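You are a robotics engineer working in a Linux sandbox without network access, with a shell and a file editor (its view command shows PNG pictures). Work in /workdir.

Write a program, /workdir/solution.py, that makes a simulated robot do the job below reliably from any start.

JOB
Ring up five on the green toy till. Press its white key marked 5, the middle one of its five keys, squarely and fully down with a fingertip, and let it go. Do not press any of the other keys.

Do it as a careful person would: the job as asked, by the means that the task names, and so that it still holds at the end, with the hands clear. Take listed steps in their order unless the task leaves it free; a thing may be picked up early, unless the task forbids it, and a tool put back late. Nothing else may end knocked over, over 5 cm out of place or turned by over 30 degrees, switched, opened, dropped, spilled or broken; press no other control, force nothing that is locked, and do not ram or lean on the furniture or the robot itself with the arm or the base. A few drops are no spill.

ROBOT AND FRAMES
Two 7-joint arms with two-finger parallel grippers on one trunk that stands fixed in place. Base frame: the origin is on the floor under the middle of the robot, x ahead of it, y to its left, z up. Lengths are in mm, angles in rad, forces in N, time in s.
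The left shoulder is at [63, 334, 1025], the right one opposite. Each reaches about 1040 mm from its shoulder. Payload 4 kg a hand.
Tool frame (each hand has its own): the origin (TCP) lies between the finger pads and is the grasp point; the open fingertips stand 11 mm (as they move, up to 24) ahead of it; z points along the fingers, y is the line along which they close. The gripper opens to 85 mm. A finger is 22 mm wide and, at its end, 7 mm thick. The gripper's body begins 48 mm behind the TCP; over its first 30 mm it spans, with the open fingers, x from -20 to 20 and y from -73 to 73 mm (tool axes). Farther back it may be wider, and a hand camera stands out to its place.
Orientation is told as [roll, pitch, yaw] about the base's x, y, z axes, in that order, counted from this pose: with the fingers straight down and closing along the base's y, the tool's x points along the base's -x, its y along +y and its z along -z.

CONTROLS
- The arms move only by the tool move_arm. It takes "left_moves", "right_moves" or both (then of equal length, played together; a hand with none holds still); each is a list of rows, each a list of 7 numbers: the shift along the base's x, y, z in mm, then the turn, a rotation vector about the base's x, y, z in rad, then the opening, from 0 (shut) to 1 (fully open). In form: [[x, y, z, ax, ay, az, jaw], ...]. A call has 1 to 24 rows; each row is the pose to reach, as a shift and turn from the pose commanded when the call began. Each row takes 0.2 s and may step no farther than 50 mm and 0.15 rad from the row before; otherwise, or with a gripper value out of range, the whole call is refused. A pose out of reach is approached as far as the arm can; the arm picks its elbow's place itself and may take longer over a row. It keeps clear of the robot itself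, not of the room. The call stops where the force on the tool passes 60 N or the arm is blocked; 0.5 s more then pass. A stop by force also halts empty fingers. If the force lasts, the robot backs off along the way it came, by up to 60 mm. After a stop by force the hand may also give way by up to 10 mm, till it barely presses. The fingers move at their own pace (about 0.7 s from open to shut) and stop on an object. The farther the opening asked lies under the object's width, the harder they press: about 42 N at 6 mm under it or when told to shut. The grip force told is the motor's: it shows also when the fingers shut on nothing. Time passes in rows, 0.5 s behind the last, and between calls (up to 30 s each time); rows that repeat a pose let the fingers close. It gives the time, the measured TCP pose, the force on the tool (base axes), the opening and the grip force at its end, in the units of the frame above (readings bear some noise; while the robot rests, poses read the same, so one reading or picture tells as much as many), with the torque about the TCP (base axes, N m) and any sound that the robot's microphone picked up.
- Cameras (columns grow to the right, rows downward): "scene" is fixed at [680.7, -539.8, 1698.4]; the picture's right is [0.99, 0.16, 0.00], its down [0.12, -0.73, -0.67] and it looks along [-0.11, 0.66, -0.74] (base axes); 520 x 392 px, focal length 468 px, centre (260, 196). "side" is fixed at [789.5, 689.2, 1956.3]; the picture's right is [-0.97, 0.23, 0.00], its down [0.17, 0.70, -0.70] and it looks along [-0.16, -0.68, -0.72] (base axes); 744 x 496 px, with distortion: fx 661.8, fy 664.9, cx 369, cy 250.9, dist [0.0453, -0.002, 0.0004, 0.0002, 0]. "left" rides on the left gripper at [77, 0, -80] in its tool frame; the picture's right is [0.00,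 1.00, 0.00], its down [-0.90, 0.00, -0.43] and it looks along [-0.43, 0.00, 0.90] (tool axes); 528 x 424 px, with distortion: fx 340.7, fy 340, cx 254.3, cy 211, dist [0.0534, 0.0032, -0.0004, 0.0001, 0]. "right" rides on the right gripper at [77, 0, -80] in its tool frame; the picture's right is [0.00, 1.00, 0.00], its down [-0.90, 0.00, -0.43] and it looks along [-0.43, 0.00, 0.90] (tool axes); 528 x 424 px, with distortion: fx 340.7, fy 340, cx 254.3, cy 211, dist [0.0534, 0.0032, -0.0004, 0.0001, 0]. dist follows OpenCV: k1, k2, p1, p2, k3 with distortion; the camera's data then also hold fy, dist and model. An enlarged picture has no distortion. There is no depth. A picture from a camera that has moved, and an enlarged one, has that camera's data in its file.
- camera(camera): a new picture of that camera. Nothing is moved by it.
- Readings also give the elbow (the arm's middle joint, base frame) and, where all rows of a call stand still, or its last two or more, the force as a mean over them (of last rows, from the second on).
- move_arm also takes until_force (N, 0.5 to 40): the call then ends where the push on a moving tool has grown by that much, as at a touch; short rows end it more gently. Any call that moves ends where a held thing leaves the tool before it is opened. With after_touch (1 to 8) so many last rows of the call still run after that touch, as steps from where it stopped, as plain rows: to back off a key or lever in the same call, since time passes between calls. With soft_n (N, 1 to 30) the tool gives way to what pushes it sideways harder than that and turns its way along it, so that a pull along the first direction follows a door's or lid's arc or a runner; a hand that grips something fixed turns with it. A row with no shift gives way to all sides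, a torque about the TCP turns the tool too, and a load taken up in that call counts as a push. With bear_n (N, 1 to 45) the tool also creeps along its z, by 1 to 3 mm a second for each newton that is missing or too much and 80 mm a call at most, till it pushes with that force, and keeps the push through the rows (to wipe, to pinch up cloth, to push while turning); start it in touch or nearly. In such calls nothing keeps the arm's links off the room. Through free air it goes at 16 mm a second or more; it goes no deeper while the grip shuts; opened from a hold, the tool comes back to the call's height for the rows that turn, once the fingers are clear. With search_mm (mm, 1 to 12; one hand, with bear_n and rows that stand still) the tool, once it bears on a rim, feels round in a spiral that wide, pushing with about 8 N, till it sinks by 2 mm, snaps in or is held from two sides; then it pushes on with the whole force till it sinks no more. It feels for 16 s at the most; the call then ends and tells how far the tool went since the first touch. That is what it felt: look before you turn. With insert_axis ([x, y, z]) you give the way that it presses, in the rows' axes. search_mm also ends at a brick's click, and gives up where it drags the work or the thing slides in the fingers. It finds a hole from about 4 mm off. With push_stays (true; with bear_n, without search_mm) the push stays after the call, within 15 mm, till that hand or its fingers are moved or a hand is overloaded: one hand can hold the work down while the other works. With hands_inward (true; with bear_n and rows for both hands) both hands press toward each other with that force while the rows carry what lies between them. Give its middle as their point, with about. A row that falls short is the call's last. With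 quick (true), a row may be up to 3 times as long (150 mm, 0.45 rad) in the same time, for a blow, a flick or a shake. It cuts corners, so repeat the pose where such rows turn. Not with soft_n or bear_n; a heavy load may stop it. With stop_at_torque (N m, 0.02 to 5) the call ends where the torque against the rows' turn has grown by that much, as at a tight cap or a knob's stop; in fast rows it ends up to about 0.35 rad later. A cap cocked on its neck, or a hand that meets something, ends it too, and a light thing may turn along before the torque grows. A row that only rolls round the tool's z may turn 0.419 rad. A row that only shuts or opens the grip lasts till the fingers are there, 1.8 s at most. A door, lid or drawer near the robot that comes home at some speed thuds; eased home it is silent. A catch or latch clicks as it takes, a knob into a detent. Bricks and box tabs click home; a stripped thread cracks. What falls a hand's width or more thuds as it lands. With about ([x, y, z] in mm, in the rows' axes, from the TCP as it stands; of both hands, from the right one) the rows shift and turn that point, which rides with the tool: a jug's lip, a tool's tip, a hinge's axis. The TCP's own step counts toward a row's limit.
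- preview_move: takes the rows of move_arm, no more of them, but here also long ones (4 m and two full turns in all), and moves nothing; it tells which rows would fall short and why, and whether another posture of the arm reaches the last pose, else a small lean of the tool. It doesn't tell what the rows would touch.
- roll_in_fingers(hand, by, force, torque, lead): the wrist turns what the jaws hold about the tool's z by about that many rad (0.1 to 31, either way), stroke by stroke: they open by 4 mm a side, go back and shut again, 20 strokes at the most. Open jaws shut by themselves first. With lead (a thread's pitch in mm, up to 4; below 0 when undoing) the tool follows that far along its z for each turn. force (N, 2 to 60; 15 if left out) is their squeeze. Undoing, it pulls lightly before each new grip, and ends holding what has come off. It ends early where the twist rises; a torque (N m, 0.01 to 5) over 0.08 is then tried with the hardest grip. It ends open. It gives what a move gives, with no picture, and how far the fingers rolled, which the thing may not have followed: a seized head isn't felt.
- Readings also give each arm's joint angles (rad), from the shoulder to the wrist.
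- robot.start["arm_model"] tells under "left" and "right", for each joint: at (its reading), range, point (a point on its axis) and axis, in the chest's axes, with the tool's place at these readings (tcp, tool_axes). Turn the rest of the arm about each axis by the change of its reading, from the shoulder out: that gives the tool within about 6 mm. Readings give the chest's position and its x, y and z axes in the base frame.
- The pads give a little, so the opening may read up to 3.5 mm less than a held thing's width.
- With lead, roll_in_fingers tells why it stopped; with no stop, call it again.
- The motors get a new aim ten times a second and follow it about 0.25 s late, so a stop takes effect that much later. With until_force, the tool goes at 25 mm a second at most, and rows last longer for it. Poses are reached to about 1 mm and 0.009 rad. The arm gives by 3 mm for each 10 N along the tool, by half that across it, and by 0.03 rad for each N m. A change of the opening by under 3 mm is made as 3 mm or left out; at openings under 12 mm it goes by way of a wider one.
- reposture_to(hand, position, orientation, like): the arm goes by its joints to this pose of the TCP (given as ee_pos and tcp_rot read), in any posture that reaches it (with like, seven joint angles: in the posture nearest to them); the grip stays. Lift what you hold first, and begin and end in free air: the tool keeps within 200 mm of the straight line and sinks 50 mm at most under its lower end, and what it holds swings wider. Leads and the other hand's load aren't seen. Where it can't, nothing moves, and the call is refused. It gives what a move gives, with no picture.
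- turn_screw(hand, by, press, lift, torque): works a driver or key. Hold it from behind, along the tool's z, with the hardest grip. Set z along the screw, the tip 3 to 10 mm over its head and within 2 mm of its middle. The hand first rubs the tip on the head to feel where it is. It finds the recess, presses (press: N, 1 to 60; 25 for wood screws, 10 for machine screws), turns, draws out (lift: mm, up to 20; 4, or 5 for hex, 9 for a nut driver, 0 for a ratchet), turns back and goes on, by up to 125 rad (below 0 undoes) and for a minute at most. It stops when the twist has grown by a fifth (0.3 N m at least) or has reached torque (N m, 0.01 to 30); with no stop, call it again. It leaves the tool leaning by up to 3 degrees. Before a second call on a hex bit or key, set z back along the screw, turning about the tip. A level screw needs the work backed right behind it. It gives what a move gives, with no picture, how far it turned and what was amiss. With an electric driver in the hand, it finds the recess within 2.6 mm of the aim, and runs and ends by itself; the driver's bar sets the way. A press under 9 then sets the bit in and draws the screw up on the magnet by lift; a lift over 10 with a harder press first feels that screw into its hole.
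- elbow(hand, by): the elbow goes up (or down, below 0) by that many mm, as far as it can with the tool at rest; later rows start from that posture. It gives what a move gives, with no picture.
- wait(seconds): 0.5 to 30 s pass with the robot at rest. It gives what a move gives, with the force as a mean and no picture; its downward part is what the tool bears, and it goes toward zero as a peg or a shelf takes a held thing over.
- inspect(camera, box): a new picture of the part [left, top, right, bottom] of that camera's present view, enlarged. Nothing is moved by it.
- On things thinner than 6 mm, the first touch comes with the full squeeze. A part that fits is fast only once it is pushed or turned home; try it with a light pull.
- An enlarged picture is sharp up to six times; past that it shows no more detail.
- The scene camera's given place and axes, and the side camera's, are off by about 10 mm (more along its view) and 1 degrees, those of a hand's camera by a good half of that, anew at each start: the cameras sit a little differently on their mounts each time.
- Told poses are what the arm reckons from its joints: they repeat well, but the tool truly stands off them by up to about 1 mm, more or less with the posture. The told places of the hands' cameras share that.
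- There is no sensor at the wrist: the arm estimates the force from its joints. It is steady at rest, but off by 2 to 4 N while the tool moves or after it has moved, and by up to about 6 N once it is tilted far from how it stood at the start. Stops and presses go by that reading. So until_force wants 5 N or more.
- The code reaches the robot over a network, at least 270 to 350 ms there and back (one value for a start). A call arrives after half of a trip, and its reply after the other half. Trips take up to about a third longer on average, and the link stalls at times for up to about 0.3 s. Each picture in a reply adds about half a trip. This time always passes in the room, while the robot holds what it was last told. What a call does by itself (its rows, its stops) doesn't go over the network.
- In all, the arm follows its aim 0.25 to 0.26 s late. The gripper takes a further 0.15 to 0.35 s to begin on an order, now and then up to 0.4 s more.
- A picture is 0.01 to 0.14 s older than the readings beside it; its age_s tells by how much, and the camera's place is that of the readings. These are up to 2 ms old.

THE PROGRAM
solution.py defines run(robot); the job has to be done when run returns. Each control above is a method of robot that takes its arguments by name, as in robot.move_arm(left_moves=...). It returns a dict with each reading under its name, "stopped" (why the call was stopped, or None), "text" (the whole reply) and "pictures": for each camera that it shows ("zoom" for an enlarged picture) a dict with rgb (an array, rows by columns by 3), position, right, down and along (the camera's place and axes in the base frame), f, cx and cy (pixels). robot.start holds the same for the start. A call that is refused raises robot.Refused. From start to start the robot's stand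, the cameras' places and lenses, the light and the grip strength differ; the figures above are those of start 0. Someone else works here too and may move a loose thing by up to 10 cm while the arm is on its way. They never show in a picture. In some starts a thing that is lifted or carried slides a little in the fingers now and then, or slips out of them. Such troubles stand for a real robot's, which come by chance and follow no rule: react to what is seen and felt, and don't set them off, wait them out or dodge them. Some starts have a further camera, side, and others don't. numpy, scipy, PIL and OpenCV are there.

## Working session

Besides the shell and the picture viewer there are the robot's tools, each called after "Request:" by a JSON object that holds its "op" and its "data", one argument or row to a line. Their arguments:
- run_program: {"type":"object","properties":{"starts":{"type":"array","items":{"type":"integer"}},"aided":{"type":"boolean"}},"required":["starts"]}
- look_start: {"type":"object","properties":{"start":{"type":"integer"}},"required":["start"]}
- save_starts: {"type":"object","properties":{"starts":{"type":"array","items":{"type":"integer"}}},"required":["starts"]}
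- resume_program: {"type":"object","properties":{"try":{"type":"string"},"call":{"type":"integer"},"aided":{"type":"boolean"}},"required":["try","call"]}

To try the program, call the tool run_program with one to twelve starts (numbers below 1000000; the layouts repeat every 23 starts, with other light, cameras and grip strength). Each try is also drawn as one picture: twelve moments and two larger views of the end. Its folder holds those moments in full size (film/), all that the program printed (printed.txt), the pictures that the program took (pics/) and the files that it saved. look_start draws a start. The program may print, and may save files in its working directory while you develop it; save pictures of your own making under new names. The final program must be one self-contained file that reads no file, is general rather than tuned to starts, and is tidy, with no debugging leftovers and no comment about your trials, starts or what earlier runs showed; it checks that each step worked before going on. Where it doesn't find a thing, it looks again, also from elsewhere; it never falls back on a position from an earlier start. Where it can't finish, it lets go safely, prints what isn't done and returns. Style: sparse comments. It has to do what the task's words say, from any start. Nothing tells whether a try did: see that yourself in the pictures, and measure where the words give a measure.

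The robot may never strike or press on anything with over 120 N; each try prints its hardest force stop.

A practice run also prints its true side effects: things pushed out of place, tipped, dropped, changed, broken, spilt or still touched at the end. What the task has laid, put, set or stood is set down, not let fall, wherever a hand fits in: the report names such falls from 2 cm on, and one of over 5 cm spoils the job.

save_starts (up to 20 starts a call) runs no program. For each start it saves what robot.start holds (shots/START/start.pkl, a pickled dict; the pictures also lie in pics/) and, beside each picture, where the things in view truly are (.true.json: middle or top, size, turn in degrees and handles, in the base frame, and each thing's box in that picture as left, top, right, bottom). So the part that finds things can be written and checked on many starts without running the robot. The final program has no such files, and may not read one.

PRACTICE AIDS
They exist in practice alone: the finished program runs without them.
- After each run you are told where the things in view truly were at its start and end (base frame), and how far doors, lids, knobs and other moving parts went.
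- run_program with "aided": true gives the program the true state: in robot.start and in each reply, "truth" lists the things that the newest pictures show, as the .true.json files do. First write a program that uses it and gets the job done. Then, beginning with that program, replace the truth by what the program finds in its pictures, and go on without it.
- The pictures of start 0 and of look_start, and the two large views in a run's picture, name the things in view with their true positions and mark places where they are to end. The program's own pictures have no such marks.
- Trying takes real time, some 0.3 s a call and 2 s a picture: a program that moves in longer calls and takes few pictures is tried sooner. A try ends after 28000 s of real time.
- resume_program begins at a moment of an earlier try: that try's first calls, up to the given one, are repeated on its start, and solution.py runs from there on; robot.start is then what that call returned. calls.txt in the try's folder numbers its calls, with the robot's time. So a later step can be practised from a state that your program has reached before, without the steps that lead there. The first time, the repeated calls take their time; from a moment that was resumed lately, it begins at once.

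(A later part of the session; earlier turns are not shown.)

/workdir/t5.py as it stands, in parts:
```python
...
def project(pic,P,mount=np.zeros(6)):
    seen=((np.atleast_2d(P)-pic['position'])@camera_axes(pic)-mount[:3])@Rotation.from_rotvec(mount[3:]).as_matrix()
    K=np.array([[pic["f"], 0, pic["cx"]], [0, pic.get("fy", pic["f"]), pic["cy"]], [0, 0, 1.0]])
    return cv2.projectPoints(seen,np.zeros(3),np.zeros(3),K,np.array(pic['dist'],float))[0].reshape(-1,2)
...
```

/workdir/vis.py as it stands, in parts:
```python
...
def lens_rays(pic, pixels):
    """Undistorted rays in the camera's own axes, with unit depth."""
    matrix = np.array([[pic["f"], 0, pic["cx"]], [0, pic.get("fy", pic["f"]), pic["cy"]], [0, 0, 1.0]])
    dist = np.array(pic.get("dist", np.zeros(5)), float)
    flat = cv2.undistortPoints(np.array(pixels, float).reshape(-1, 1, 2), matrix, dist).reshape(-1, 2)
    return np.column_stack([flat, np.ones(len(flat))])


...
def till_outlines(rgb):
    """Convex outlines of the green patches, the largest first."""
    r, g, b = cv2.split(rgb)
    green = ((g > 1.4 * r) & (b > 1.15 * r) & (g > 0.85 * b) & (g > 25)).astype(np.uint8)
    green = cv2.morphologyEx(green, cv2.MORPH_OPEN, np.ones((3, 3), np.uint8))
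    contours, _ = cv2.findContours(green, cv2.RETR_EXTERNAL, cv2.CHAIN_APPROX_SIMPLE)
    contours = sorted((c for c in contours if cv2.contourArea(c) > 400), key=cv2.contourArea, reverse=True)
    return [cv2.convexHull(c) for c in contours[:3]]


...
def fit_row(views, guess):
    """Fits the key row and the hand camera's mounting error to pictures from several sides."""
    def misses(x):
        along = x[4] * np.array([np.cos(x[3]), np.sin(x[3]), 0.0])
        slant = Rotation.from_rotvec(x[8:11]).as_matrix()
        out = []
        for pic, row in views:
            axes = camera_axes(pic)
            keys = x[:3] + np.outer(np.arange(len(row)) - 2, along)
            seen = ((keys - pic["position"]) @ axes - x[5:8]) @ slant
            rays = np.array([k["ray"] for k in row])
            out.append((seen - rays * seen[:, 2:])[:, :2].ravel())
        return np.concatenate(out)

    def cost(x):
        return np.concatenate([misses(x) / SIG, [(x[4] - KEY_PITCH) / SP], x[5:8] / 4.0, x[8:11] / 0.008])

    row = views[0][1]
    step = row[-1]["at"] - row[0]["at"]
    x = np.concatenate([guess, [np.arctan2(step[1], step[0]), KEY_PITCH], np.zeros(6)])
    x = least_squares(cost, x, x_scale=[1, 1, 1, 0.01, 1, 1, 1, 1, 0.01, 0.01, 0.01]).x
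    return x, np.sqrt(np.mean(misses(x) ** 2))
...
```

View /workdir/start0/pics/000_scene.png

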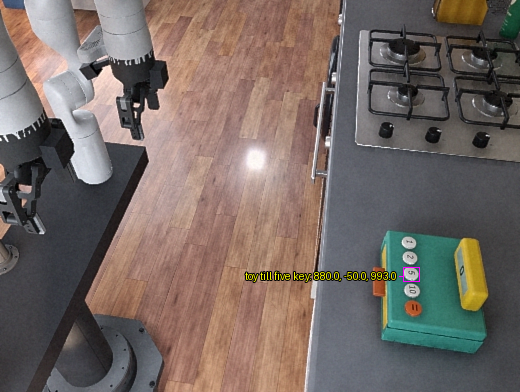

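```bash
cd /workdir && cp solution.py exp_last.py && cat > solution.py <<'E'
"""Rings up five on the toy till: finds the key row, presses its middle key once and reads the display."""
import cv2
import numpy as np
from scipy.optimize import least_squares
from scipy.spatial.transform import Rotation

KEY_PITCH = 35.0
KEY_WIDTH = 27.0
KEY_HALF_HEIGHT = 2.0

UP = np.array([0.0, 0.0, 1.0])
FINGERS_DOWN = np.diag([-1.0, 1.0, -1.0])
FINGERTIP = np.array([-11.0, 0.0, 24.0])  # lower edge of the shut fingers, in the tool frame
CAMERA_PLACE = np.array([77.0, 0.0, -80.0])
CAMERA_ALONG = np.array([-0.43, 0.0, 0.903])
CAMERA_DOWN = np.array([-0.903, 0.0, -0.43])
ARM_STRETCH = 0.97
READY_RADIUS, READY_HEIGHT = 450.0, 1200.0

# Views of the keys: distance, extra tilt, roll and swing in degrees, aim below the picture's centre.
SURVEY_VIEWS = [(290, 13, 0, 0, -0.05), (220, 7, 35, 0, -0.15), (220, 10, 0, 25, -0.12), (220, 18, 0, 0, -0.05),
                (220, 10, 0, -25, -0.12), (220, 7, -35, 0, -0.15), (170, 2, 0, 0, -0.1)]
DISPLAY_VIEWS = [(230, 13, 0, 0, 0.0), (200, 20, 0, 12, 0.1), (200, 20, 0, -12, 0.1)]
FIT_LIMIT = 0.5

HOVER_HEIGHT, POISE_HEIGHT = 20.0, 3.0
EASED = (0.3, 0.55, 0.75, 0.87, 0.95, 1.0)
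STROKE = (13.0, 25.0)  # the arm's give takes up what the key does not travel
RELEASE = 42.0
ATTEMPTS = 6


class Retry(Exception):
    """A step went wrong before the key was pressed."""


def camera_axes(pic):
    return np.column_stack([pic["right"], pic["down"], pic["along"]])


def lens_rays(pic, pixels):
    """Undistorted rays in the camera's own axes, with unit depth."""
    matrix = np.array([[pic["f"], 0, pic["cx"]], [0, pic.get("fy", pic["f"]), pic["cy"]], [0, 0, 1.0]])
    dist = np.array(pic.get("dist", np.zeros(5)), float)
    flat = cv2.undistortPoints(np.array(pixels, float).reshape(-1, 1, 2), matrix, dist).reshape(-1, 2)
    return np.column_stack([flat, np.ones(len(flat))])


def smoothed(pic):
    return cv2.GaussianBlur(pic["rgb"].astype(np.float32), (0, 0), 0.8) + 1.0


def till_outlines(rgb):
    """Convex outlines of the green patches, the largest first."""
    r, g, b = cv2.split(rgb)
    green = ((g > 1.4 * r) & (b > 1.15 * r) & (g > 0.85 * b) & (g > 25)).astype(np.uint8)
    green = cv2.morphologyEx(green, cv2.MORPH_OPEN, np.ones((3, 3), np.uint8))
    contours, _ = cv2.findContours(green, cv2.RETR_EXTERNAL, cv2.CHAIN_APPROX_SIMPLE)
    contours = sorted((c for c in contours if cv2.contourArea(c) > 400), key=cv2.contourArea, reverse=True)
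    return [cv2.convexHull(c) for c in contours[:3]]


def round_patch(pic, contour):
    """A round patch's centre and width on a level plane 1 mm under the camera, or None."""
    hull = cv2.convexHull(contour)
    if cv2.contourArea(contour) < max(25, 0.7 * cv2.contourArea(hull)):
        return None
    rays = lens_rays(pic, hull) @ camera_axes(pic).T
    if rays[:, 2].max() > -0.1:
        return None
    rim = rays[:, :2] / -rays[:, 2:]
    moments = cv2.moments(np.float32(rim * 1000))
    centre = np.array([moments["m10"], moments["m01"]]) / moments["m00"] / 1000
    width = 2 * np.sqrt(moments["m00"] / np.pi) / 1000
    if np.linalg.norm(rim - centre, axis=1).max() > 0.66 * width:
        return None
    ray = np.linalg.solve(camera_axes(pic), [*centre, -1.0])
    return {"at": centre, "width": width, "ray": ray / ray[2]}


def find_keys(pic):
    """The round white or orange patches on green."""
    rgb = smoothed(pic)
    r, g, b = cv2.split(rgb)
    keys = []
    for outline in till_outlines(rgb):
        inside = cv2.fillConvexPoly(np.zeros(r.shape, np.uint8), outline, 1) > 0
        level = np.median(g[inside & (g > 1.4 * r)])
        white = (r > 0.72 * g) & (r < 1.3 * g) & (b > 0.7 * g) & (r > 0.8 * level)
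        orange = (r > 1.3 * g) & (r > 0.55 * level) & (r > 1.6 * b)
        for mask in (white, orange):
            contours, _ = cv2.findContours(np.uint8(mask & inside), cv2.RETR_EXTERNAL, cv2.CHAIN_APPROX_NONE)
            patches = (round_patch(pic, contour) for contour in contours)
            keys += [{**patch, "orange": mask is orange} for patch in patches if patch]
    return keys


def find_row(pic):
    """The longest evenly spaced row of keys, beginning with the orange one if that shows."""
    keys = find_keys(pic)
    whites = [key for key in keys if not key["orange"]]
    best = []
    for first in keys:
        for second in whites:
            pitch = np.linalg.norm(second["at"] - first["at"])
            if not 0.6 * pitch < first["width"] < pitch:
                continue
            row = [first, second]
            while len(row) < 5:
                aim = row[-1]["at"] + (row[-1]["at"] - first["at"]) / (len(row) - 1)
                near = [key for key in whites
                        if np.linalg.norm(key["at"] - aim) < 0.2 * pitch and 0.6 * pitch < key["width"] < pitch]
                if not near:
                    break
                row.append(near[0])
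            best = max(best, row, key=len)
    return best if len(best) >= 3 else []


def rough_place(pic):
    """The middle key's place from one picture, scaled by the keys' spacing, or None."""
    row = find_row(pic)
    if not row:
        return None
    at = np.array([key["at"] for key in row])
    drop = KEY_PITCH * (len(row) - 1) / np.linalg.norm(at[-1] - at[0])
    middle = at[2] if row[0]["orange"] else at.mean(axis=0)
    return pic["position"] + drop * np.array([*middle, -1.0])


class KeyRow:
    """The row's place and heading, fitted to several views along with the hand camera's mounting error."""

    def __init__(self, views, guess):
        step = views[0][1][-1]["at"] - views[0][1][0]["at"]
        first = np.concatenate([guess, [np.arctan2(step[1], step[0])], np.zeros(6)])

        def misses(x):
            self.adopt(x)
            seen = np.vstack([self.in_camera(pic) for pic, _ in views])
            rays = np.array([key["ray"] for _, row in views for key in row])
            return (seen - rays * seen[:, 2:])[:, :2].ravel()

        def cost(x):
            return np.concatenate([misses(x) / 0.5, x[4:7] / [5.0, 5.0, 12.0], x[7:] / 0.008])

        best = least_squares(cost, first, x_scale=[1, 1, 1, 0.01, 1, 1, 1, 0.01, 0.01, 0.01]).x
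        self.error = np.sqrt(np.mean(misses(best) ** 2))
        self.top = best[:3] + KEY_HALF_HEIGHT * UP

    def adopt(self, x):
        self.keys = x[:3] + np.outer(np.arange(-2, 3) * KEY_PITCH, [np.cos(x[3]), np.sin(x[3]), 0.0])
        self.offset, self.slant = x[4:7], Rotation.from_rotvec(x[7:]).as_matrix()

    def in_camera(self, pic):
        return ((self.keys - pic["position"]) @ camera_axes(pic) - self.offset) @ self.slant

    def still_there(self, pic):
        """Whether the keys that show lie where the fit has them, with none elsewhere."""
        axes = camera_axes(pic)
        eye = pic["position"] + axes @ self.offset
        drop = eye[2] - self.keys[2, 2]
        misses = []
        for key in find_keys(pic):
            if abs(key["width"] * drop - KEY_WIDTH) < 3.5:
                ray = axes @ self.slant @ key["ray"]
                places = self.keys[:1] if key["orange"] else self.keys[1:]
                misses.append(np.linalg.norm(places - (eye - ray * drop / ray[2]), axis=1).min())
        return sum(miss < 2.5 for miss in misses) >= 2 and max(misses) < 6.0


def display_window(pic):
    """The pale window in the yellow display, straightened, as a grey picture, or None."""
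    r, g, b = cv2.split(smoothed(pic))
    yellow = ((r > 1.8 * b) & (g > 1.6 * b) & (g > 0.62 * r) & (g < 1.2 * r)).astype(np.uint8)
    yellow = cv2.morphologyEx(yellow, cv2.MORPH_CLOSE, np.ones((3, 3), np.uint8))
    contours, tree = cv2.findContours(yellow, cv2.RETR_CCOMP, cv2.CHAIN_APPROX_NONE)
    holes = [cv2.convexHull(c) for i, c in enumerate(contours) if tree[0][i][3] >= 0 and cv2.contourArea(c) > 600]
    for hole in sorted(holes, key=cv2.contourArea, reverse=True):
        corners = cv2.approxPolyDP(hole, 0.025 * cv2.arcLength(hole, True), True).reshape(-1, 2)
        if len(corners) != 4:
            continue
        corners = corners[np.argsort(corners[:, 0])]
        left, right = (sorted(side, key=lambda p: p[1]) for side in (corners[:2], corners[2:]))
        upright = np.float32([[0, 0], [0, 80], [300, 0], [300, 80]])
        warp = cv2.getPerspectiveTransform(np.float32(left + right), upright)
        return cv2.warpPerspective(pic["rgb"][..., 1].copy(), warp, (300, 80), flags=cv2.INTER_CUBIC)[5:-5, 20:-20]
    return None


def read_display(pic):
    """The display's figures as text, with ? for any that is neither 0 nor 5; empty if it does not show."""
    window = display_window(pic)
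    if window is None:
        return ""
    window = cv2.GaussianBlur(window, (0, 0), 1.5)
    count, labels, stats, _ = cv2.connectedComponentsWithStats(np.uint8(window < 0.55 * np.median(window)))
    shapes = {(True, True, True, True): "0", (True, False, False, True): "5"}
    text = ""
    for i in sorted(range(1, count), key=lambda i: stats[i, 0]):
        x, y, w, h, _ = stats[i]
        if h < 0.5 * len(window):
            continue
        figure = cv2.resize(np.float32(labels[y:y + h, x:x + w] == i), (20, 40), interpolation=cv2.INTER_AREA)
        quarters = tuple(bool(figure[rows, cols].mean() > 0.25)
                         for rows in (slice(9, 12), slice(24, 27)) for cols in (slice(0, 7), slice(13, 20)))
        hollow = figure[9:12, 9:12].mean() < 0.4 and figure[24:27, 8:11].mean() < 0.4
        text += shapes.get(quarters, "?") if hollow and w < 1.1 * h else "?"
    return text


def attitude(heading, tilt, roll=0.0):
    """Tool axes with the fingers tilted from straight down toward the heading and the camera on top."""
    z = np.array([np.sin(tilt) * np.cos(heading), np.sin(tilt) * np.sin(heading), -np.cos(tilt)])
    y = np.array([np.sin(heading), -np.cos(heading), 0.0])
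    return np.column_stack([np.cross(y, z), y, z]) @ Rotation.from_rotvec([0, 0, roll]).as_matrix()


class Arm:
    """One arm with its fingers shut, and its latest readings."""

    def __init__(self, robot, hand):
        self.robot, self.hand = robot, hand
        self.reading = robot.start
        self.heading = None
        model = robot.start["arm_model"][hand]
        shoulder, elbow, wrist = np.array(model["point"])[[1, 3, 5]]
        self.shoulder = robot.start["chest position"] + shoulder @ np.array(robot.start["chest axes"])
        self.reach = ARM_STRETCH * (np.linalg.norm(elbow - shoulder) + np.linalg.norm(wrist - elbow))
        self.hand_length = np.linalg.norm(model["tcp"] - wrist)

    def pose(self):
        turn = Rotation.from_euler("xyz", self.reading[f"{self.hand}_tcp_rot"]).as_matrix()
        return np.array(self.reading[f"{self.hand}_ee_pos"], float), turn @ FINGERS_DOWN

    def fingertip(self):
        position, axes = self.pose()
        return position + axes @ FINGERTIP

    def clicked(self):
        return "click" in str(self.reading.get("heard"))

    def look(self):
        return self.robot.camera(camera=self.hand)["pictures"][self.hand]

    def play(self, rows, **options):
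        rows = [[float(value) for value in row] + [0.0] for row in rows]
        self.reading = self.robot.move_arm(**{f"{self.hand}_moves": rows}, **options)

    def shift(self, shifts, **options):
        self.play([[*shift, 0, 0, 0] for shift in shifts], **options)

    def move(self, position, axes):
        """Goes straight to a pose and comes to rest there."""
        shift = position - self.pose()[0]
        turn = Rotation.from_matrix(axes @ self.pose()[1].T).as_rotvec()
        steps = 1 + int(max(np.linalg.norm(shift) / 40, np.linalg.norm(turn) / 0.135))
        self.play([np.concatenate([shift, turn]) * min(k / steps, 1) for k in range(1, steps + 2)])
        if np.linalg.norm(self.pose()[0] - position) > 15:
            raise Retry(f"the hand did not get to its place ({self.reading['stopped']})")

    def heading_to(self, place):
        return np.arctan2(place[1] - self.shoulder[1], place[0] - self.shoulder[0])

    def ready_pose(self, heading):
        ahead = self.shoulder[:2] + READY_RADIUS * np.array([np.cos(heading), np.sin(heading)])
        return np.array([*ahead, READY_HEIGHT]), attitude(heading, 0.0)

    def make_ready(self, heading):
        """Takes up an elbow-up posture from which the arm can stretch out along the heading."""
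        position, axes = self.ready_pose(heading)
        inward = -heading * np.sign(self.shoulder[1])
        try:
            self.reading = self.robot.reposture_to(
                hand=self.hand, position=position.tolist(), like=[float(inward), 0.4, 0, 0.9, 0, 1.85, 0],
                orientation=Rotation.from_matrix(axes @ FINGERS_DOWN.T).as_euler("xyz").tolist())
        except self.robot.Refused:
            self.move(position, axes)
        self.heading = heading

    def withdraw(self):
        """Rises and draws back to the ready pose."""
        position, axes = self.pose()
        if position[2] < READY_HEIGHT - 80:
            self.move(position + 50 * UP - 30 * axes[:, 2], axes)
        self.move(*self.ready_pose(self.heading))

    def least_tilt(self, key):
        """How far from upright the fingers must lean for the arm to reach over the key."""
        for tilt in np.radians(np.arange(15, 66)):
            axes = attitude(self.heading_to(key), tilt)
            wrist = key + 25 * UP - axes @ FINGERTIP - self.hand_length * axes[:, 2]
            if np.linalg.norm(wrist - self.shoulder) < self.reach:
                return tilt
        raise Retry("the key is out of reach")

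    def view(self, key, distance, tilt, roll, swing, aim):
        tilt, roll, swing = np.radians([tilt, roll, swing])
        axes = attitude(self.heading_to(key) + swing, self.least_tilt(key) + tilt, roll)
        sight = CAMERA_ALONG + aim * CAMERA_DOWN
        self.move(key - axes @ (CAMERA_PLACE + distance * sight / np.linalg.norm(sight)), axes)
        return self.look()


def fixed_pictures(robot):
    """New pictures from the fixed cameras, then enlarged ones of what is green in them."""
    names = [name for name in ("scene", "side") if name in robot.start["pictures"]]
    pictures = {}
    for name in names:
        pictures[name] = robot.camera(camera=name)["pictures"][name]
        yield pictures[name]
    for name, pic in pictures.items():
        height, width = pic["rgb"].shape[:2]
        for outline in till_outlines(smoothed(pic)):
            x, y, w, h = cv2.boundingRect(outline)
            box = [max(x - 10, 0), max(y - 10, 0), min(x + w + 10, width), min(y + h + 10, height)]
            yield robot.inspect(camera=name, box=box)["pictures"]["zoom"]


def sweep_pictures(arm):
    """Pictures of the space ahead from the hand's camera, held high."""
    if arm.heading is None:
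        arm.make_ready(-0.35 * np.sign(arm.shoulder[1]))
    else:
        arm.withdraw()
    for swing in (0.0, -0.5, 0.5):
        position, _ = arm.ready_pose(arm.heading + swing / 2)
        arm.move(position + 50 * UP, attitude(arm.heading + swing, np.radians(65)))
        yield arm.look()


def first_sighting(pictures):
    return next((place for place in map(rough_place, pictures) if place is not None), None)


def survey(arm, guess):
    """Measures the key row with the hand's camera from several sides."""
    views = []
    for view in SURVEY_VIEWS:
        pic = arm.view(guess, *view)
        keys = find_row(pic)
        if len(keys) == 5 and keys[0]["orange"]:
            views.append((pic, keys))
            row = KeyRow(views, rough_place(pic))
            if row.error > FIT_LIMIT:
                raise Retry("the views of the keys disagree")
            guess = row.top
        elif not keys or np.linalg.norm(rough_place(pic) - guess) > 50:
            raise Retry("the keys are not where they were seen")
    if len(views) < len(SURVEY_VIEWS) - 1:
        raise Retry("too few views show all five keys")
    return row


def poise(arm, row):
    """Brings the fingertip to rest just over the middle key, checking that the till stays put."""
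    axes = attitude(arm.heading_to(row.top), arm.least_tilt(row.top))
    arm.move(row.top + HOVER_HEIGHT * UP - axes @ FINGERTIP, axes)
    if not row.still_there(arm.look()):
        raise Retry("the keys are not where they were measured")
    goal = row.top + POISE_HEIGHT * UP
    for _ in range(3):
        arm.shift(np.outer(EASED, goal - arm.fingertip()))
        if arm.clicked():
            return
        miss = np.abs(goal - arm.fingertip())
        if miss[2] < 1.0 and miss.max() < 2.5:
            break
    else:
        raise Retry("the fingertip does not settle over the key")
    if not row.still_there(arm.look()):
        raise Retry("the keys are not where they were measured")


def press(arm):
    """One unbroken stroke and a brisk release, since a key that wavers counts twice."""
    if not arm.clicked():
        arm.shift(np.outer(STROKE, -UP))
    clicked = arm.clicked()
    arm.shift([RELEASE * UP])
    return clicked


def check_display(arm, key):
    """Reads the display, from other places too if need be."""
    shown = read_display(arm.look())
    for view in DISPLAY_VIEWS:
        if shown == "5":
            break
        try:
            shown = read_display(arm.view(key, *view)) or shown
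        except Retry:
            break
    return shown


def ring_up(robot, arm, guess):
    """Returns what is not done, or None. The key is pressed again only if the display still reads 0."""
    trouble = None
    for _ in range(ATTEMPTS):
        try:
            if guess is None:
                guess = first_sighting(sweep_pictures(arm))
            if guess is None:
                guess = first_sighting(fixed_pictures(robot))
            if guess is None:
                raise Retry("the till's keys were not found")
            if arm.heading is None:
                arm.make_ready(arm.heading_to(guess))
            row = survey(arm, guess)
            poise(arm, row)
        except Retry as problem:
            trouble, guess = problem, None
            print(f"Looking again: {problem}.")
            continue
        clicked = press(arm)
        shown = check_display(arm, row.top)
        if shown == "5":
            return None
        if shown != "0":
            return f"the key {'clicked' if clicked else 'did not click'}, but the display was not seen to read 5"
        trouble, guess = "the display still reads 0", row.top
    return f"five is not rung up: {trouble}"


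def run(robot):
    guess = first_sighting(fixed_pictures(robot))
    arm = Arm(robot, "left" if guess is not None and guess[1] > 0 else "right")
    try:
        undone = ring_up(robot, arm, guess)
    except robot.Refused as refusal:
        undone = f"a call was refused: {refusal}"
    print(f"Not done: {undone}." if undone else "Five is rung up.")
    try:
        if arm.heading is not None:
            arm.withdraw()
    except (Retry, robot.Refused) as problem:
        print(f"Not done: the hand is not fully drawn back: {problem}.")
E
python3 - <<'E'
import pickle,glob,numpy as np,json
import solution as S
class R: pass
np.set_printoptions(precision=2,suppress=True)
for n in range(0,40,3):
    r=R(); r.start=pickle.load(open(f'shots/{n}/start.pkl','rb'))
    a=S.Arm(r,'left'); b=S.Arm(r,'right')
    print(n,a.shoulder,b.shoulder,round(a.reach,1),round(a.hand_length,1),[None if (p:=S.rough_place(r.start['pictures'][c])) is None else p.round() for c in ('scene','side') if c in r.start['pictures']])
E
```

```text
0 [  62.87  334.39 1024.8 ] [  62.53 -334.71 1024.8 ] 713.1 309.5 [array([875., -41., 981.]), array([876., -47., 990.])]
3 [  62.7  334.7 1024.8] [  57.2 -334.5 1024.8] 713.1 309.5 [array([ 878.,  -19., 1008.]), array([879., -57., 991.])]
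6 [  63.47  334.09 1024.9 ] [  64.03 -326.51 1024.9 ] 713.2 309.5 [array([884., -52., 989.]), array([867., -43., 994.])]
9 [  62.67  334.59 1024.8 ] [  62.33 -334.71 1024.8 ] 713.1 309.5 [array([877., -57., 997.]), array([885., -43., 979.])]
12 [  59.37  335.19 1024.8 ] [  62.83 -334.61 1024.8 ] 713.2 309.5 [array([872., -44., 956.]), array([877., -55., 982.])]
15 [  60.97  335.49 1024.8 ] [  62.53 -334.41 1024.8 ] 713.2 309.5 [array([ 857.,   46., 1001.]), array([ 884.,   58., 1004.])]
18 [  60.87  335.29 1024.8 ] [  62.53 -334.71 1024.8 ] 713.1 309.5 [array([858.,   2., 982.]), array([888.,  -7., 981.])]
21 [  63.1  334.6 1024.9] [  62.8 -334.5 1024.9] 713.1 309.5 [array([881.,  -7., 989.]), array([884., -12., 985.])]
24 [  58.17  335.19 1024.8 ] [  63.13 -334.21 1024.8 ] 713.2 309.5 [array([881.,  64., 991.]), array([ 872.,   51., 1015.])]
27 [  59.4  335.4 1024.9] [  63.4 -334.2 1024.9] 713.1 309.5 [array([ 861.,   37., 1002.]), array([874.,  61., 998.])]
30 [  63.07  334.49 1024.7 ] [  63.03 -334.41 1024.7 ] 713.2 309.5 [array([884.,  46., 996.]), array([ 877.,   48., 1004.])]
33 [  59.8  335.3 1024.9] [  63.2 -334.4 1024.9] 713.1 309.5 [array([879.,  52., 992.]), array([879.,  45., 999.])]
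36 [  58.57  335.29 1024.9 ] [  62.73 -334.41 1024.9 ] 713.1 309.5 [array([876.,  23., 979.]), array([885.,  52., 995.])]
39 [  62.27  334.89 1024.7 ] [  58.03 -335.01 1024.7 ] 713.1 309.5 [array([ 862.,   14., 1008.]), array([882.,   5., 990.])]
```

```bash
cd /workdir && python3 - <<'E'
s=open('solution.py').read()
s=s.replace('ARM_STRETCH = 0.97','ARM_STRETCH = 0.985')
s=s.replace('''        shoulder, elbow, wrist = np.array(model["point"])[[1, 3, 5]]
        self.shoulder = robot.start["chest position"] + shoulder @ np.array(robot.start["chest axes"])
''','''        mount, shoulder, elbow, wrist = np.array(model["point"])[[0, 1, 3, 5]]
        pivot = np.array([*mount[:2], shoulder[2]])
        self.shoulder = robot.start["chest position"] + pivot @ np.array(robot.start["chest axes"])
''')
s=s.replace('''        arm.make_ready(-0.35 * np.sign(arm.shoulder[1]))
    else:
        arm.withdraw()
''','''        arm.make_ready(-0.35 * np.sign(arm.shoulder[1]))
''')
s=s.replace('''        """Rises and draws back to the ready pose."""
        position, axes = self.pose()
''','''        """Rises and draws back to the ready pose."""
        if self.heading is None:
            return
        position, axes = self.pose()
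''')
s=s.replace('''def survey(arm, guess):''','''def search(robot, arm):
    arm.withdraw()
    place = first_sighting(chain(fixed_pictures(robot), sweep_pictures(arm)))
    if place is None:
        raise Retry("the till's keys were not found")
    return place


def survey(arm, guess):''')
s=s.replace('''            if guess is None:
                guess = first_sighting(sweep_pictures(arm))
            if guess is None:
                guess = first_sighting(fixed_pictures(robot))
            if guess is None:
                raise Retry("the till's keys were not found")
''','''            if guess is None:
                guess = search(robot, arm)
''')
s=s.replace('''        if arm.heading is not None:
            arm.withdraw()
    except''','''        arm.withdraw()
    except''')
s=s.replace('import cv2\n','from itertools import chain\n\nimport cv2\n')
open('solution.py','w').write(s)
E
python3 -c "import solution"; cp solution.py final_v1.py
```

```text
(no output)
```

Request:
{"op": "run_program", "data": {
  "starts": [100,101,102]
}}

```text
start 100: the program ran to its end; ended at 41 s after 25 calls; force stops 0; side effects: none; picture: runs/012_start100/film.png
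truly, at the start (base frame, mm): toy till five key middle [880.0, 0.0, 993.0], slid to -0.0 (shut 0.0, open 2.0)
truly, at the end (base frame, mm): toy till five key middle [880.0, 0.0, 993.0], slid to -0.0 (shut 0.0, open 2.0)
truly, parts that move: toy till five key slides from 0 (shut) to 2 (open) mm: -0 at the start, -0 to 2 on the way, -0 at the end; toy till sale key slides from 0 (shut) to 2 (open) mm: -0 at the start, -0 to -0 on the way, -0 at the end; toy till ten key slides from 0 (shut) to 2 (open) mm: -0 at the start, -0 to -0 on the way, -0 at the end; toy till two key slides from 0 (shut) to 2 (open) mm: -0 at the start, -0 to -0 on the way, -0 at the end; toy till one key slides from 0 (shut) to 2 (open) mm: -0 at the start, -0 to -0 on the way, -0 at the end; toy till drawer slides from 0 (shut) to 100 (open) mm: 0 at the start, 0 to 0 on the way, 0 at the end; washing machine power button slides from 0 (shut) to 2 (open) mm: -0 at the start, -0 to -0 on the way, -0 at the end; washing machine program dial turns from 0 (shut) to 315 (open) degrees: 0 at the start, 0 to 0 on the way, 0 at the end
Five is rung up.

start 101: the program ran to its end; ended at 42 s after 25 calls; force stops 0; side effects: none; picture: runs/012_start101/film.png
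truly, at the start (base frame, mm): toy till five key middle [880.0, -50.0, 993.0], slid to -0.0 (shut 0.0, open 2.0)
truly, at the end (base frame, mm): toy till five key middle [880.0, -50.0, 993.0], slid to -0.0 (shut 0.0, open 2.0)
truly, parts that move: toy till five key slides from 0 (shut) to 2 (open) mm: -0 at the start, -0 to 2 on the way, -0 at the end; toy till ten key slides from 0 (shut) to 2 (open) mm: -0 at the start, -0 to -0 on the way, -0 at the end; toy till sale key slides from 0 (shut) to 2 (open) mm: -0 at the start, -0 to -0 on the way, -0 at the end; toy till two key slides from 0 (shut) to 2 (open) mm: -0 at the start, -0 to -0 on the way, -0 at the end; toy till one key slides from 0 (shut) to 2 (open) mm: -0 at the start, -0 to -0 on the way, -0 at the end; toy till drawer slides from 0 (shut) to 100 (open) mm: 0 at the start, 0 to 0.1 on the way, 0 at the end; washing machine program dial turns from 0 (shut) to 315 (open) degrees: 0 at the start, 0 to 0 on the way, 0 at the end; washing machine power button slides from 0 (shut) to 2 (open) mm: -0 at the start, -0 to -0 on the way, -0 at the end
Five is rung up.

start 102: the program ran to its end; ended at 42 s after 25 calls; force stops 0; side effects: none; picture: runs/012_start102/film.png
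truly, at the start (base frame, mm): toy till five key middle [880.0, 50.0, 993.0], slid to -0.0 (shut 0.0, open 2.0)
truly, at the end (base frame, mm): toy till five key middle [880.0, 50.0, 993.0], slid to -0.0 (shut 0.0, open 2.0)
truly, parts that move: toy till five key slides from 0 (shut) to 2 (open) mm: -0 at the start, -0 to 2 on the way, -0 at the end; toy till two key slides from 0 (shut) to 2 (open) mm: -0 at the start, -0 to -0 on the way, -0 at the end; toy till one key slides from 0 (shut) to 2 (open) mm: -0 at the start, -0 to -0 on the way, -0 at the end; toy till ten key slides from 0 (shut) to 2 (open) mm: -0 at the start, -0 to -0 on the way, -0 at the end; toy till sale key slides from 0 (shut) to 2 (open) mm: -0 at the start, -0 to -0 on the way, -0 at the end; toy till drawer slides from 0 (shut) to 100 (open) mm: 0 at the start, 0 to 0 on the way, 0 at the end; washing machine program dial turns from 0 (shut) to 315 (open) degrees: 0 at the start, 0 to 0 on the way, 0 at the end; washing machine power button slides from 0 (shut) to 2 (open) mm: -0 at the start, -0 to -0 on the way, -0 at the end
Five is rung up.
```

View /workdir/runs/012_start100/film.png

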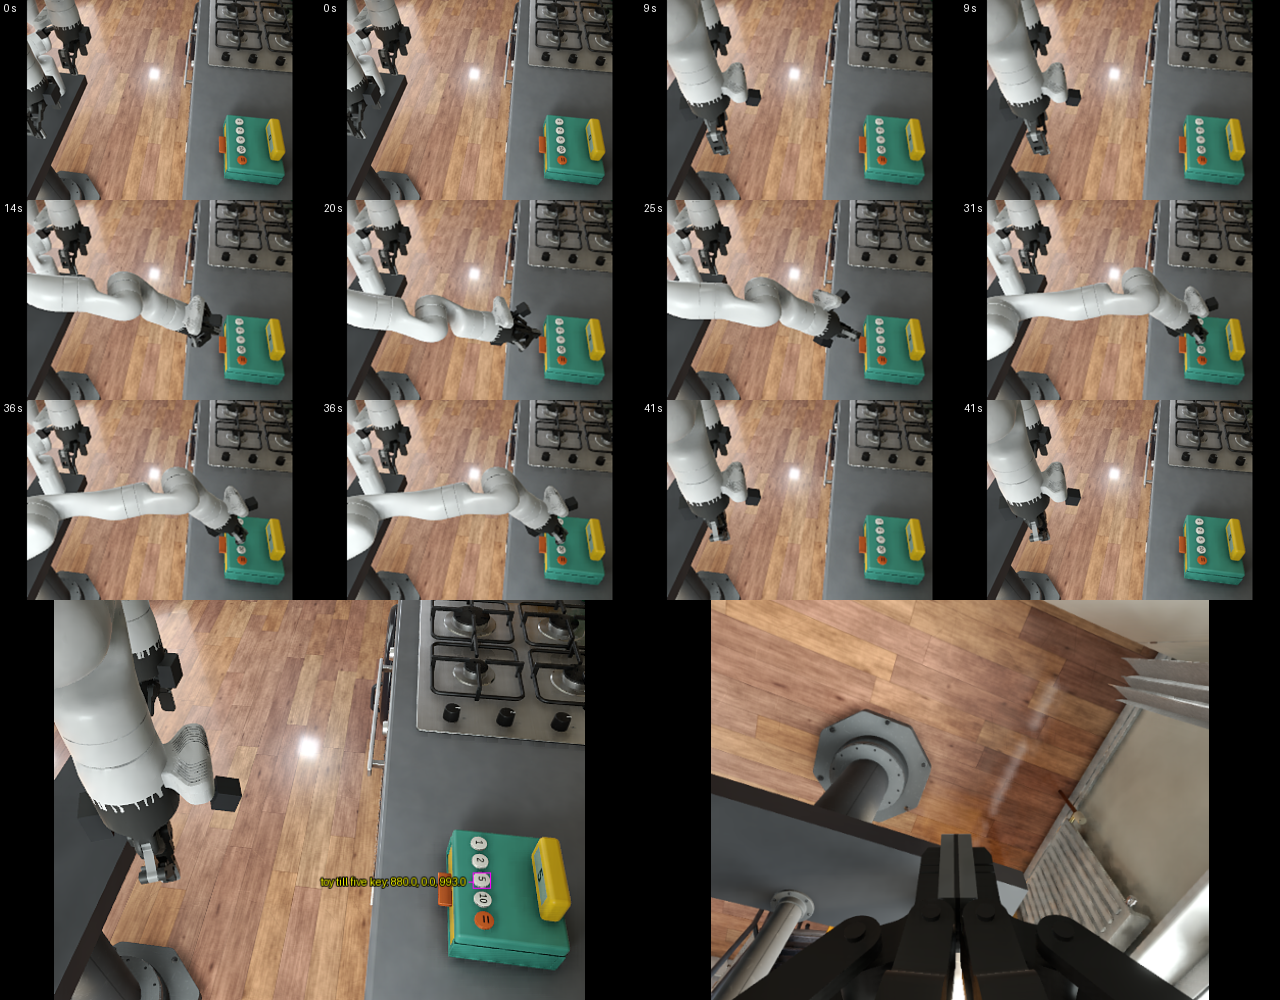

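```bash
cd /workdir && ls runs/012_start100 runs/012_start100/pics runs/012_start100/film; cut -c1-220 runs/012_start100/calls.txt
```

```text
runs/012_start100:
calls.txt
film
film.png
pics
printed.txt
solution.py

runs/012_start100/film:
00_0s.png
01_0s.png
02_9s.png
03_9s.png
04_14s.png
05_20s.png
06_25s.png
07_31s.png
08_36s.png
09_36s.png
10_41s.png
11_41s.png

runs/012_start100/pics:
000_left.json
000_left.png
000_right.json
000_right.png
000_scene.json
000_scene.png
000_side.json
000_side.png
001_scene.json
001_scene.png
005_right.json
005_right.png
008_right.json
008_right.png
010_right.json
010_right.png
013_right.json
013_right.png
015_right.json
015_right.png
018_right.json
018_right.png
020_right.json
020_right.png
022_right.json
022_right.png
025_right.json
025_right.png
029_right.json
029_right.png
1 0.2 s camera
2 8.7 s reposture_to
3 11.3 s move_arm
4 11.7 s camera
5 13.9 s move_arm
6 14.2 s camera
7 17.2 s move_arm
8 17.6 s camera
9 19.6 s move_arm
10 20.0 s camera
11 22.3 s move_arm
12 22.7 s camera
13 25.5 s move_arm
14 25.8 s camera
15 28.1 s move_arm
16 28.4 s camera
17 30.2 s move_arm
18 30.6 s camera
19 32.8 s move_arm
20 33.1 s camera
21 34.5 s move_arm
22 35.6 s move_arm
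23 35.9 s camera
24 37.5 s move_arm
25 40.8 s move_arm
```

```bash
cd /workdir && cat > mont.py <<'E'
import sys,glob,cv2,numpy as np
rows=[]
for d in sys.argv[1:]:
    fs=[f for f in sorted(glob.glob(d+'/pics/*.png')) if ('left' in f or 'right' in f) and '000_' not in f][-4:]
    rows.append(np.hstack([cv2.resize(cv2.imread(f),None,fx=.75,fy=.75,interpolation=cv2.INTER_AREA) for f in fs]))
cv2.imwrite('m0.png',np.vstack(rows))
E
python3 mont.py runs/012_start10{0,1,2}
```

```text
(no output)
```

View /workdir/m0.png

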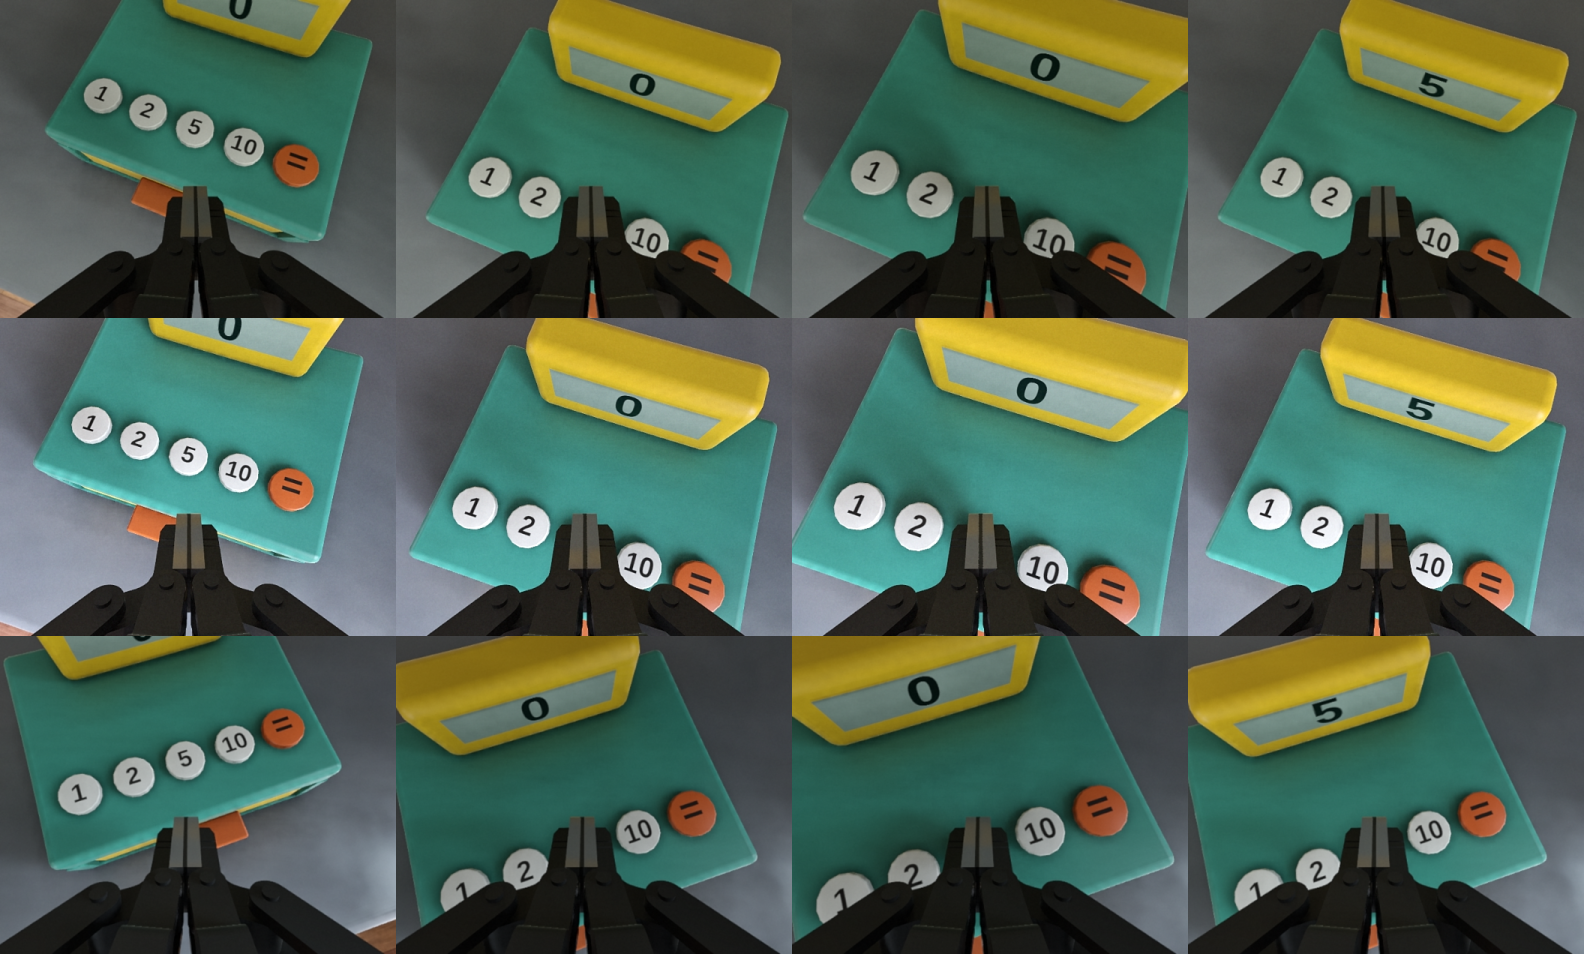

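```bash
cd /workdir && cp solution.py main.py && cat > dbg_common.py <<'E'

import json
LOG={}
def _truth(r):
    t=r['truth']; t=t if isinstance(t,list) else t['things']
    k=[x for x in t if 'five' in x['name']]
    return np.array(k[0]['handles'][0]) if k else None
_survey=survey; _press=press; _run=run; _still=KeyRow.still_there; _find_row=find_row
def find_row(pic):
    r=_find_row(pic); LOG.setdefault('rows',[]).append(len(r)); return r
def survey(arm,guess):
    row=_survey(arm,guess)
    LOG.setdefault('fit',[]).append([*(row.top-LOG['key']).tolist(),row.error]); return row
def still(self,pic):
    axes = camera_axes(pic); eye = pic["position"] + axes @ self.offset; drop = eye[2] - self.keys[2, 2]; o=[]
    for key in find_keys(pic):
        ray = axes @ self.slant @ key["ray"]; places = self.keys[:1] if key["orange"] else self.keys[1:]
        o.append([round(key['width']*drop,1),round(np.linalg.norm(places - (eye - ray * drop / ray[2]), axis=1).min(),1)])
    LOG.setdefault('still',[]).append(o); return _still(self,pic)
KeyRow.still_there=still
_play=Arm.play
def play(self,rows,**o):
    _play(self,rows,**o)
    LOG.setdefault('moves',[]).append([len(rows),(self.fingertip()-LOG['key']).round(1).tolist(),self.reading[self.hand+'_wrist_force'],self.reading.get('heard'),self.reading['stopped']])
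Arm.play=play
def run(robot):
    LOG['key']=_truth(robot.start)
    setup(robot)
    _run(robot)
    LOG['key']=LOG['key'].tolist()
    json.dump(LOG,open('log.json','w'),default=float)
def setup(robot): pass
E
cat main.py dbg_common.py > solution.py
cat > t6.py <<'E'
import sys,glob,json,numpy as np
np.set_printoptions(precision=2,suppress=True,linewidth=200)
F=[];P=[]
for run in sys.argv[1:]:
  for f in sorted(glob.glob(f'runs/{run}_*/log.json')):
    L=json.load(open(f)); m=L['moves']
    i=[k for k,x in enumerate(m) if x[3]]
    print(f[5:-9],np.array(L['fit']),'rows',''.join(map(str,L['rows'])),'n',len(m),[(m[k-1][1],m[k][1],round(m[k][2][2]-m[k-1][2][2],1),m[k][3]) for k in i],[x[4][:60] for x in m if x[4]])
    print('      ',L['still'])
    F.append(L['fit'][-1]); P+= [m[k-1][1] for k in i]
print(np.mean(F,0),np.std(F,0),np.min(F,0),np.max(F,0)); print(np.mean(P,0),np.std(P,0),np.min(P,0),np.max(P,0))
E
```

```text
(no output)
```

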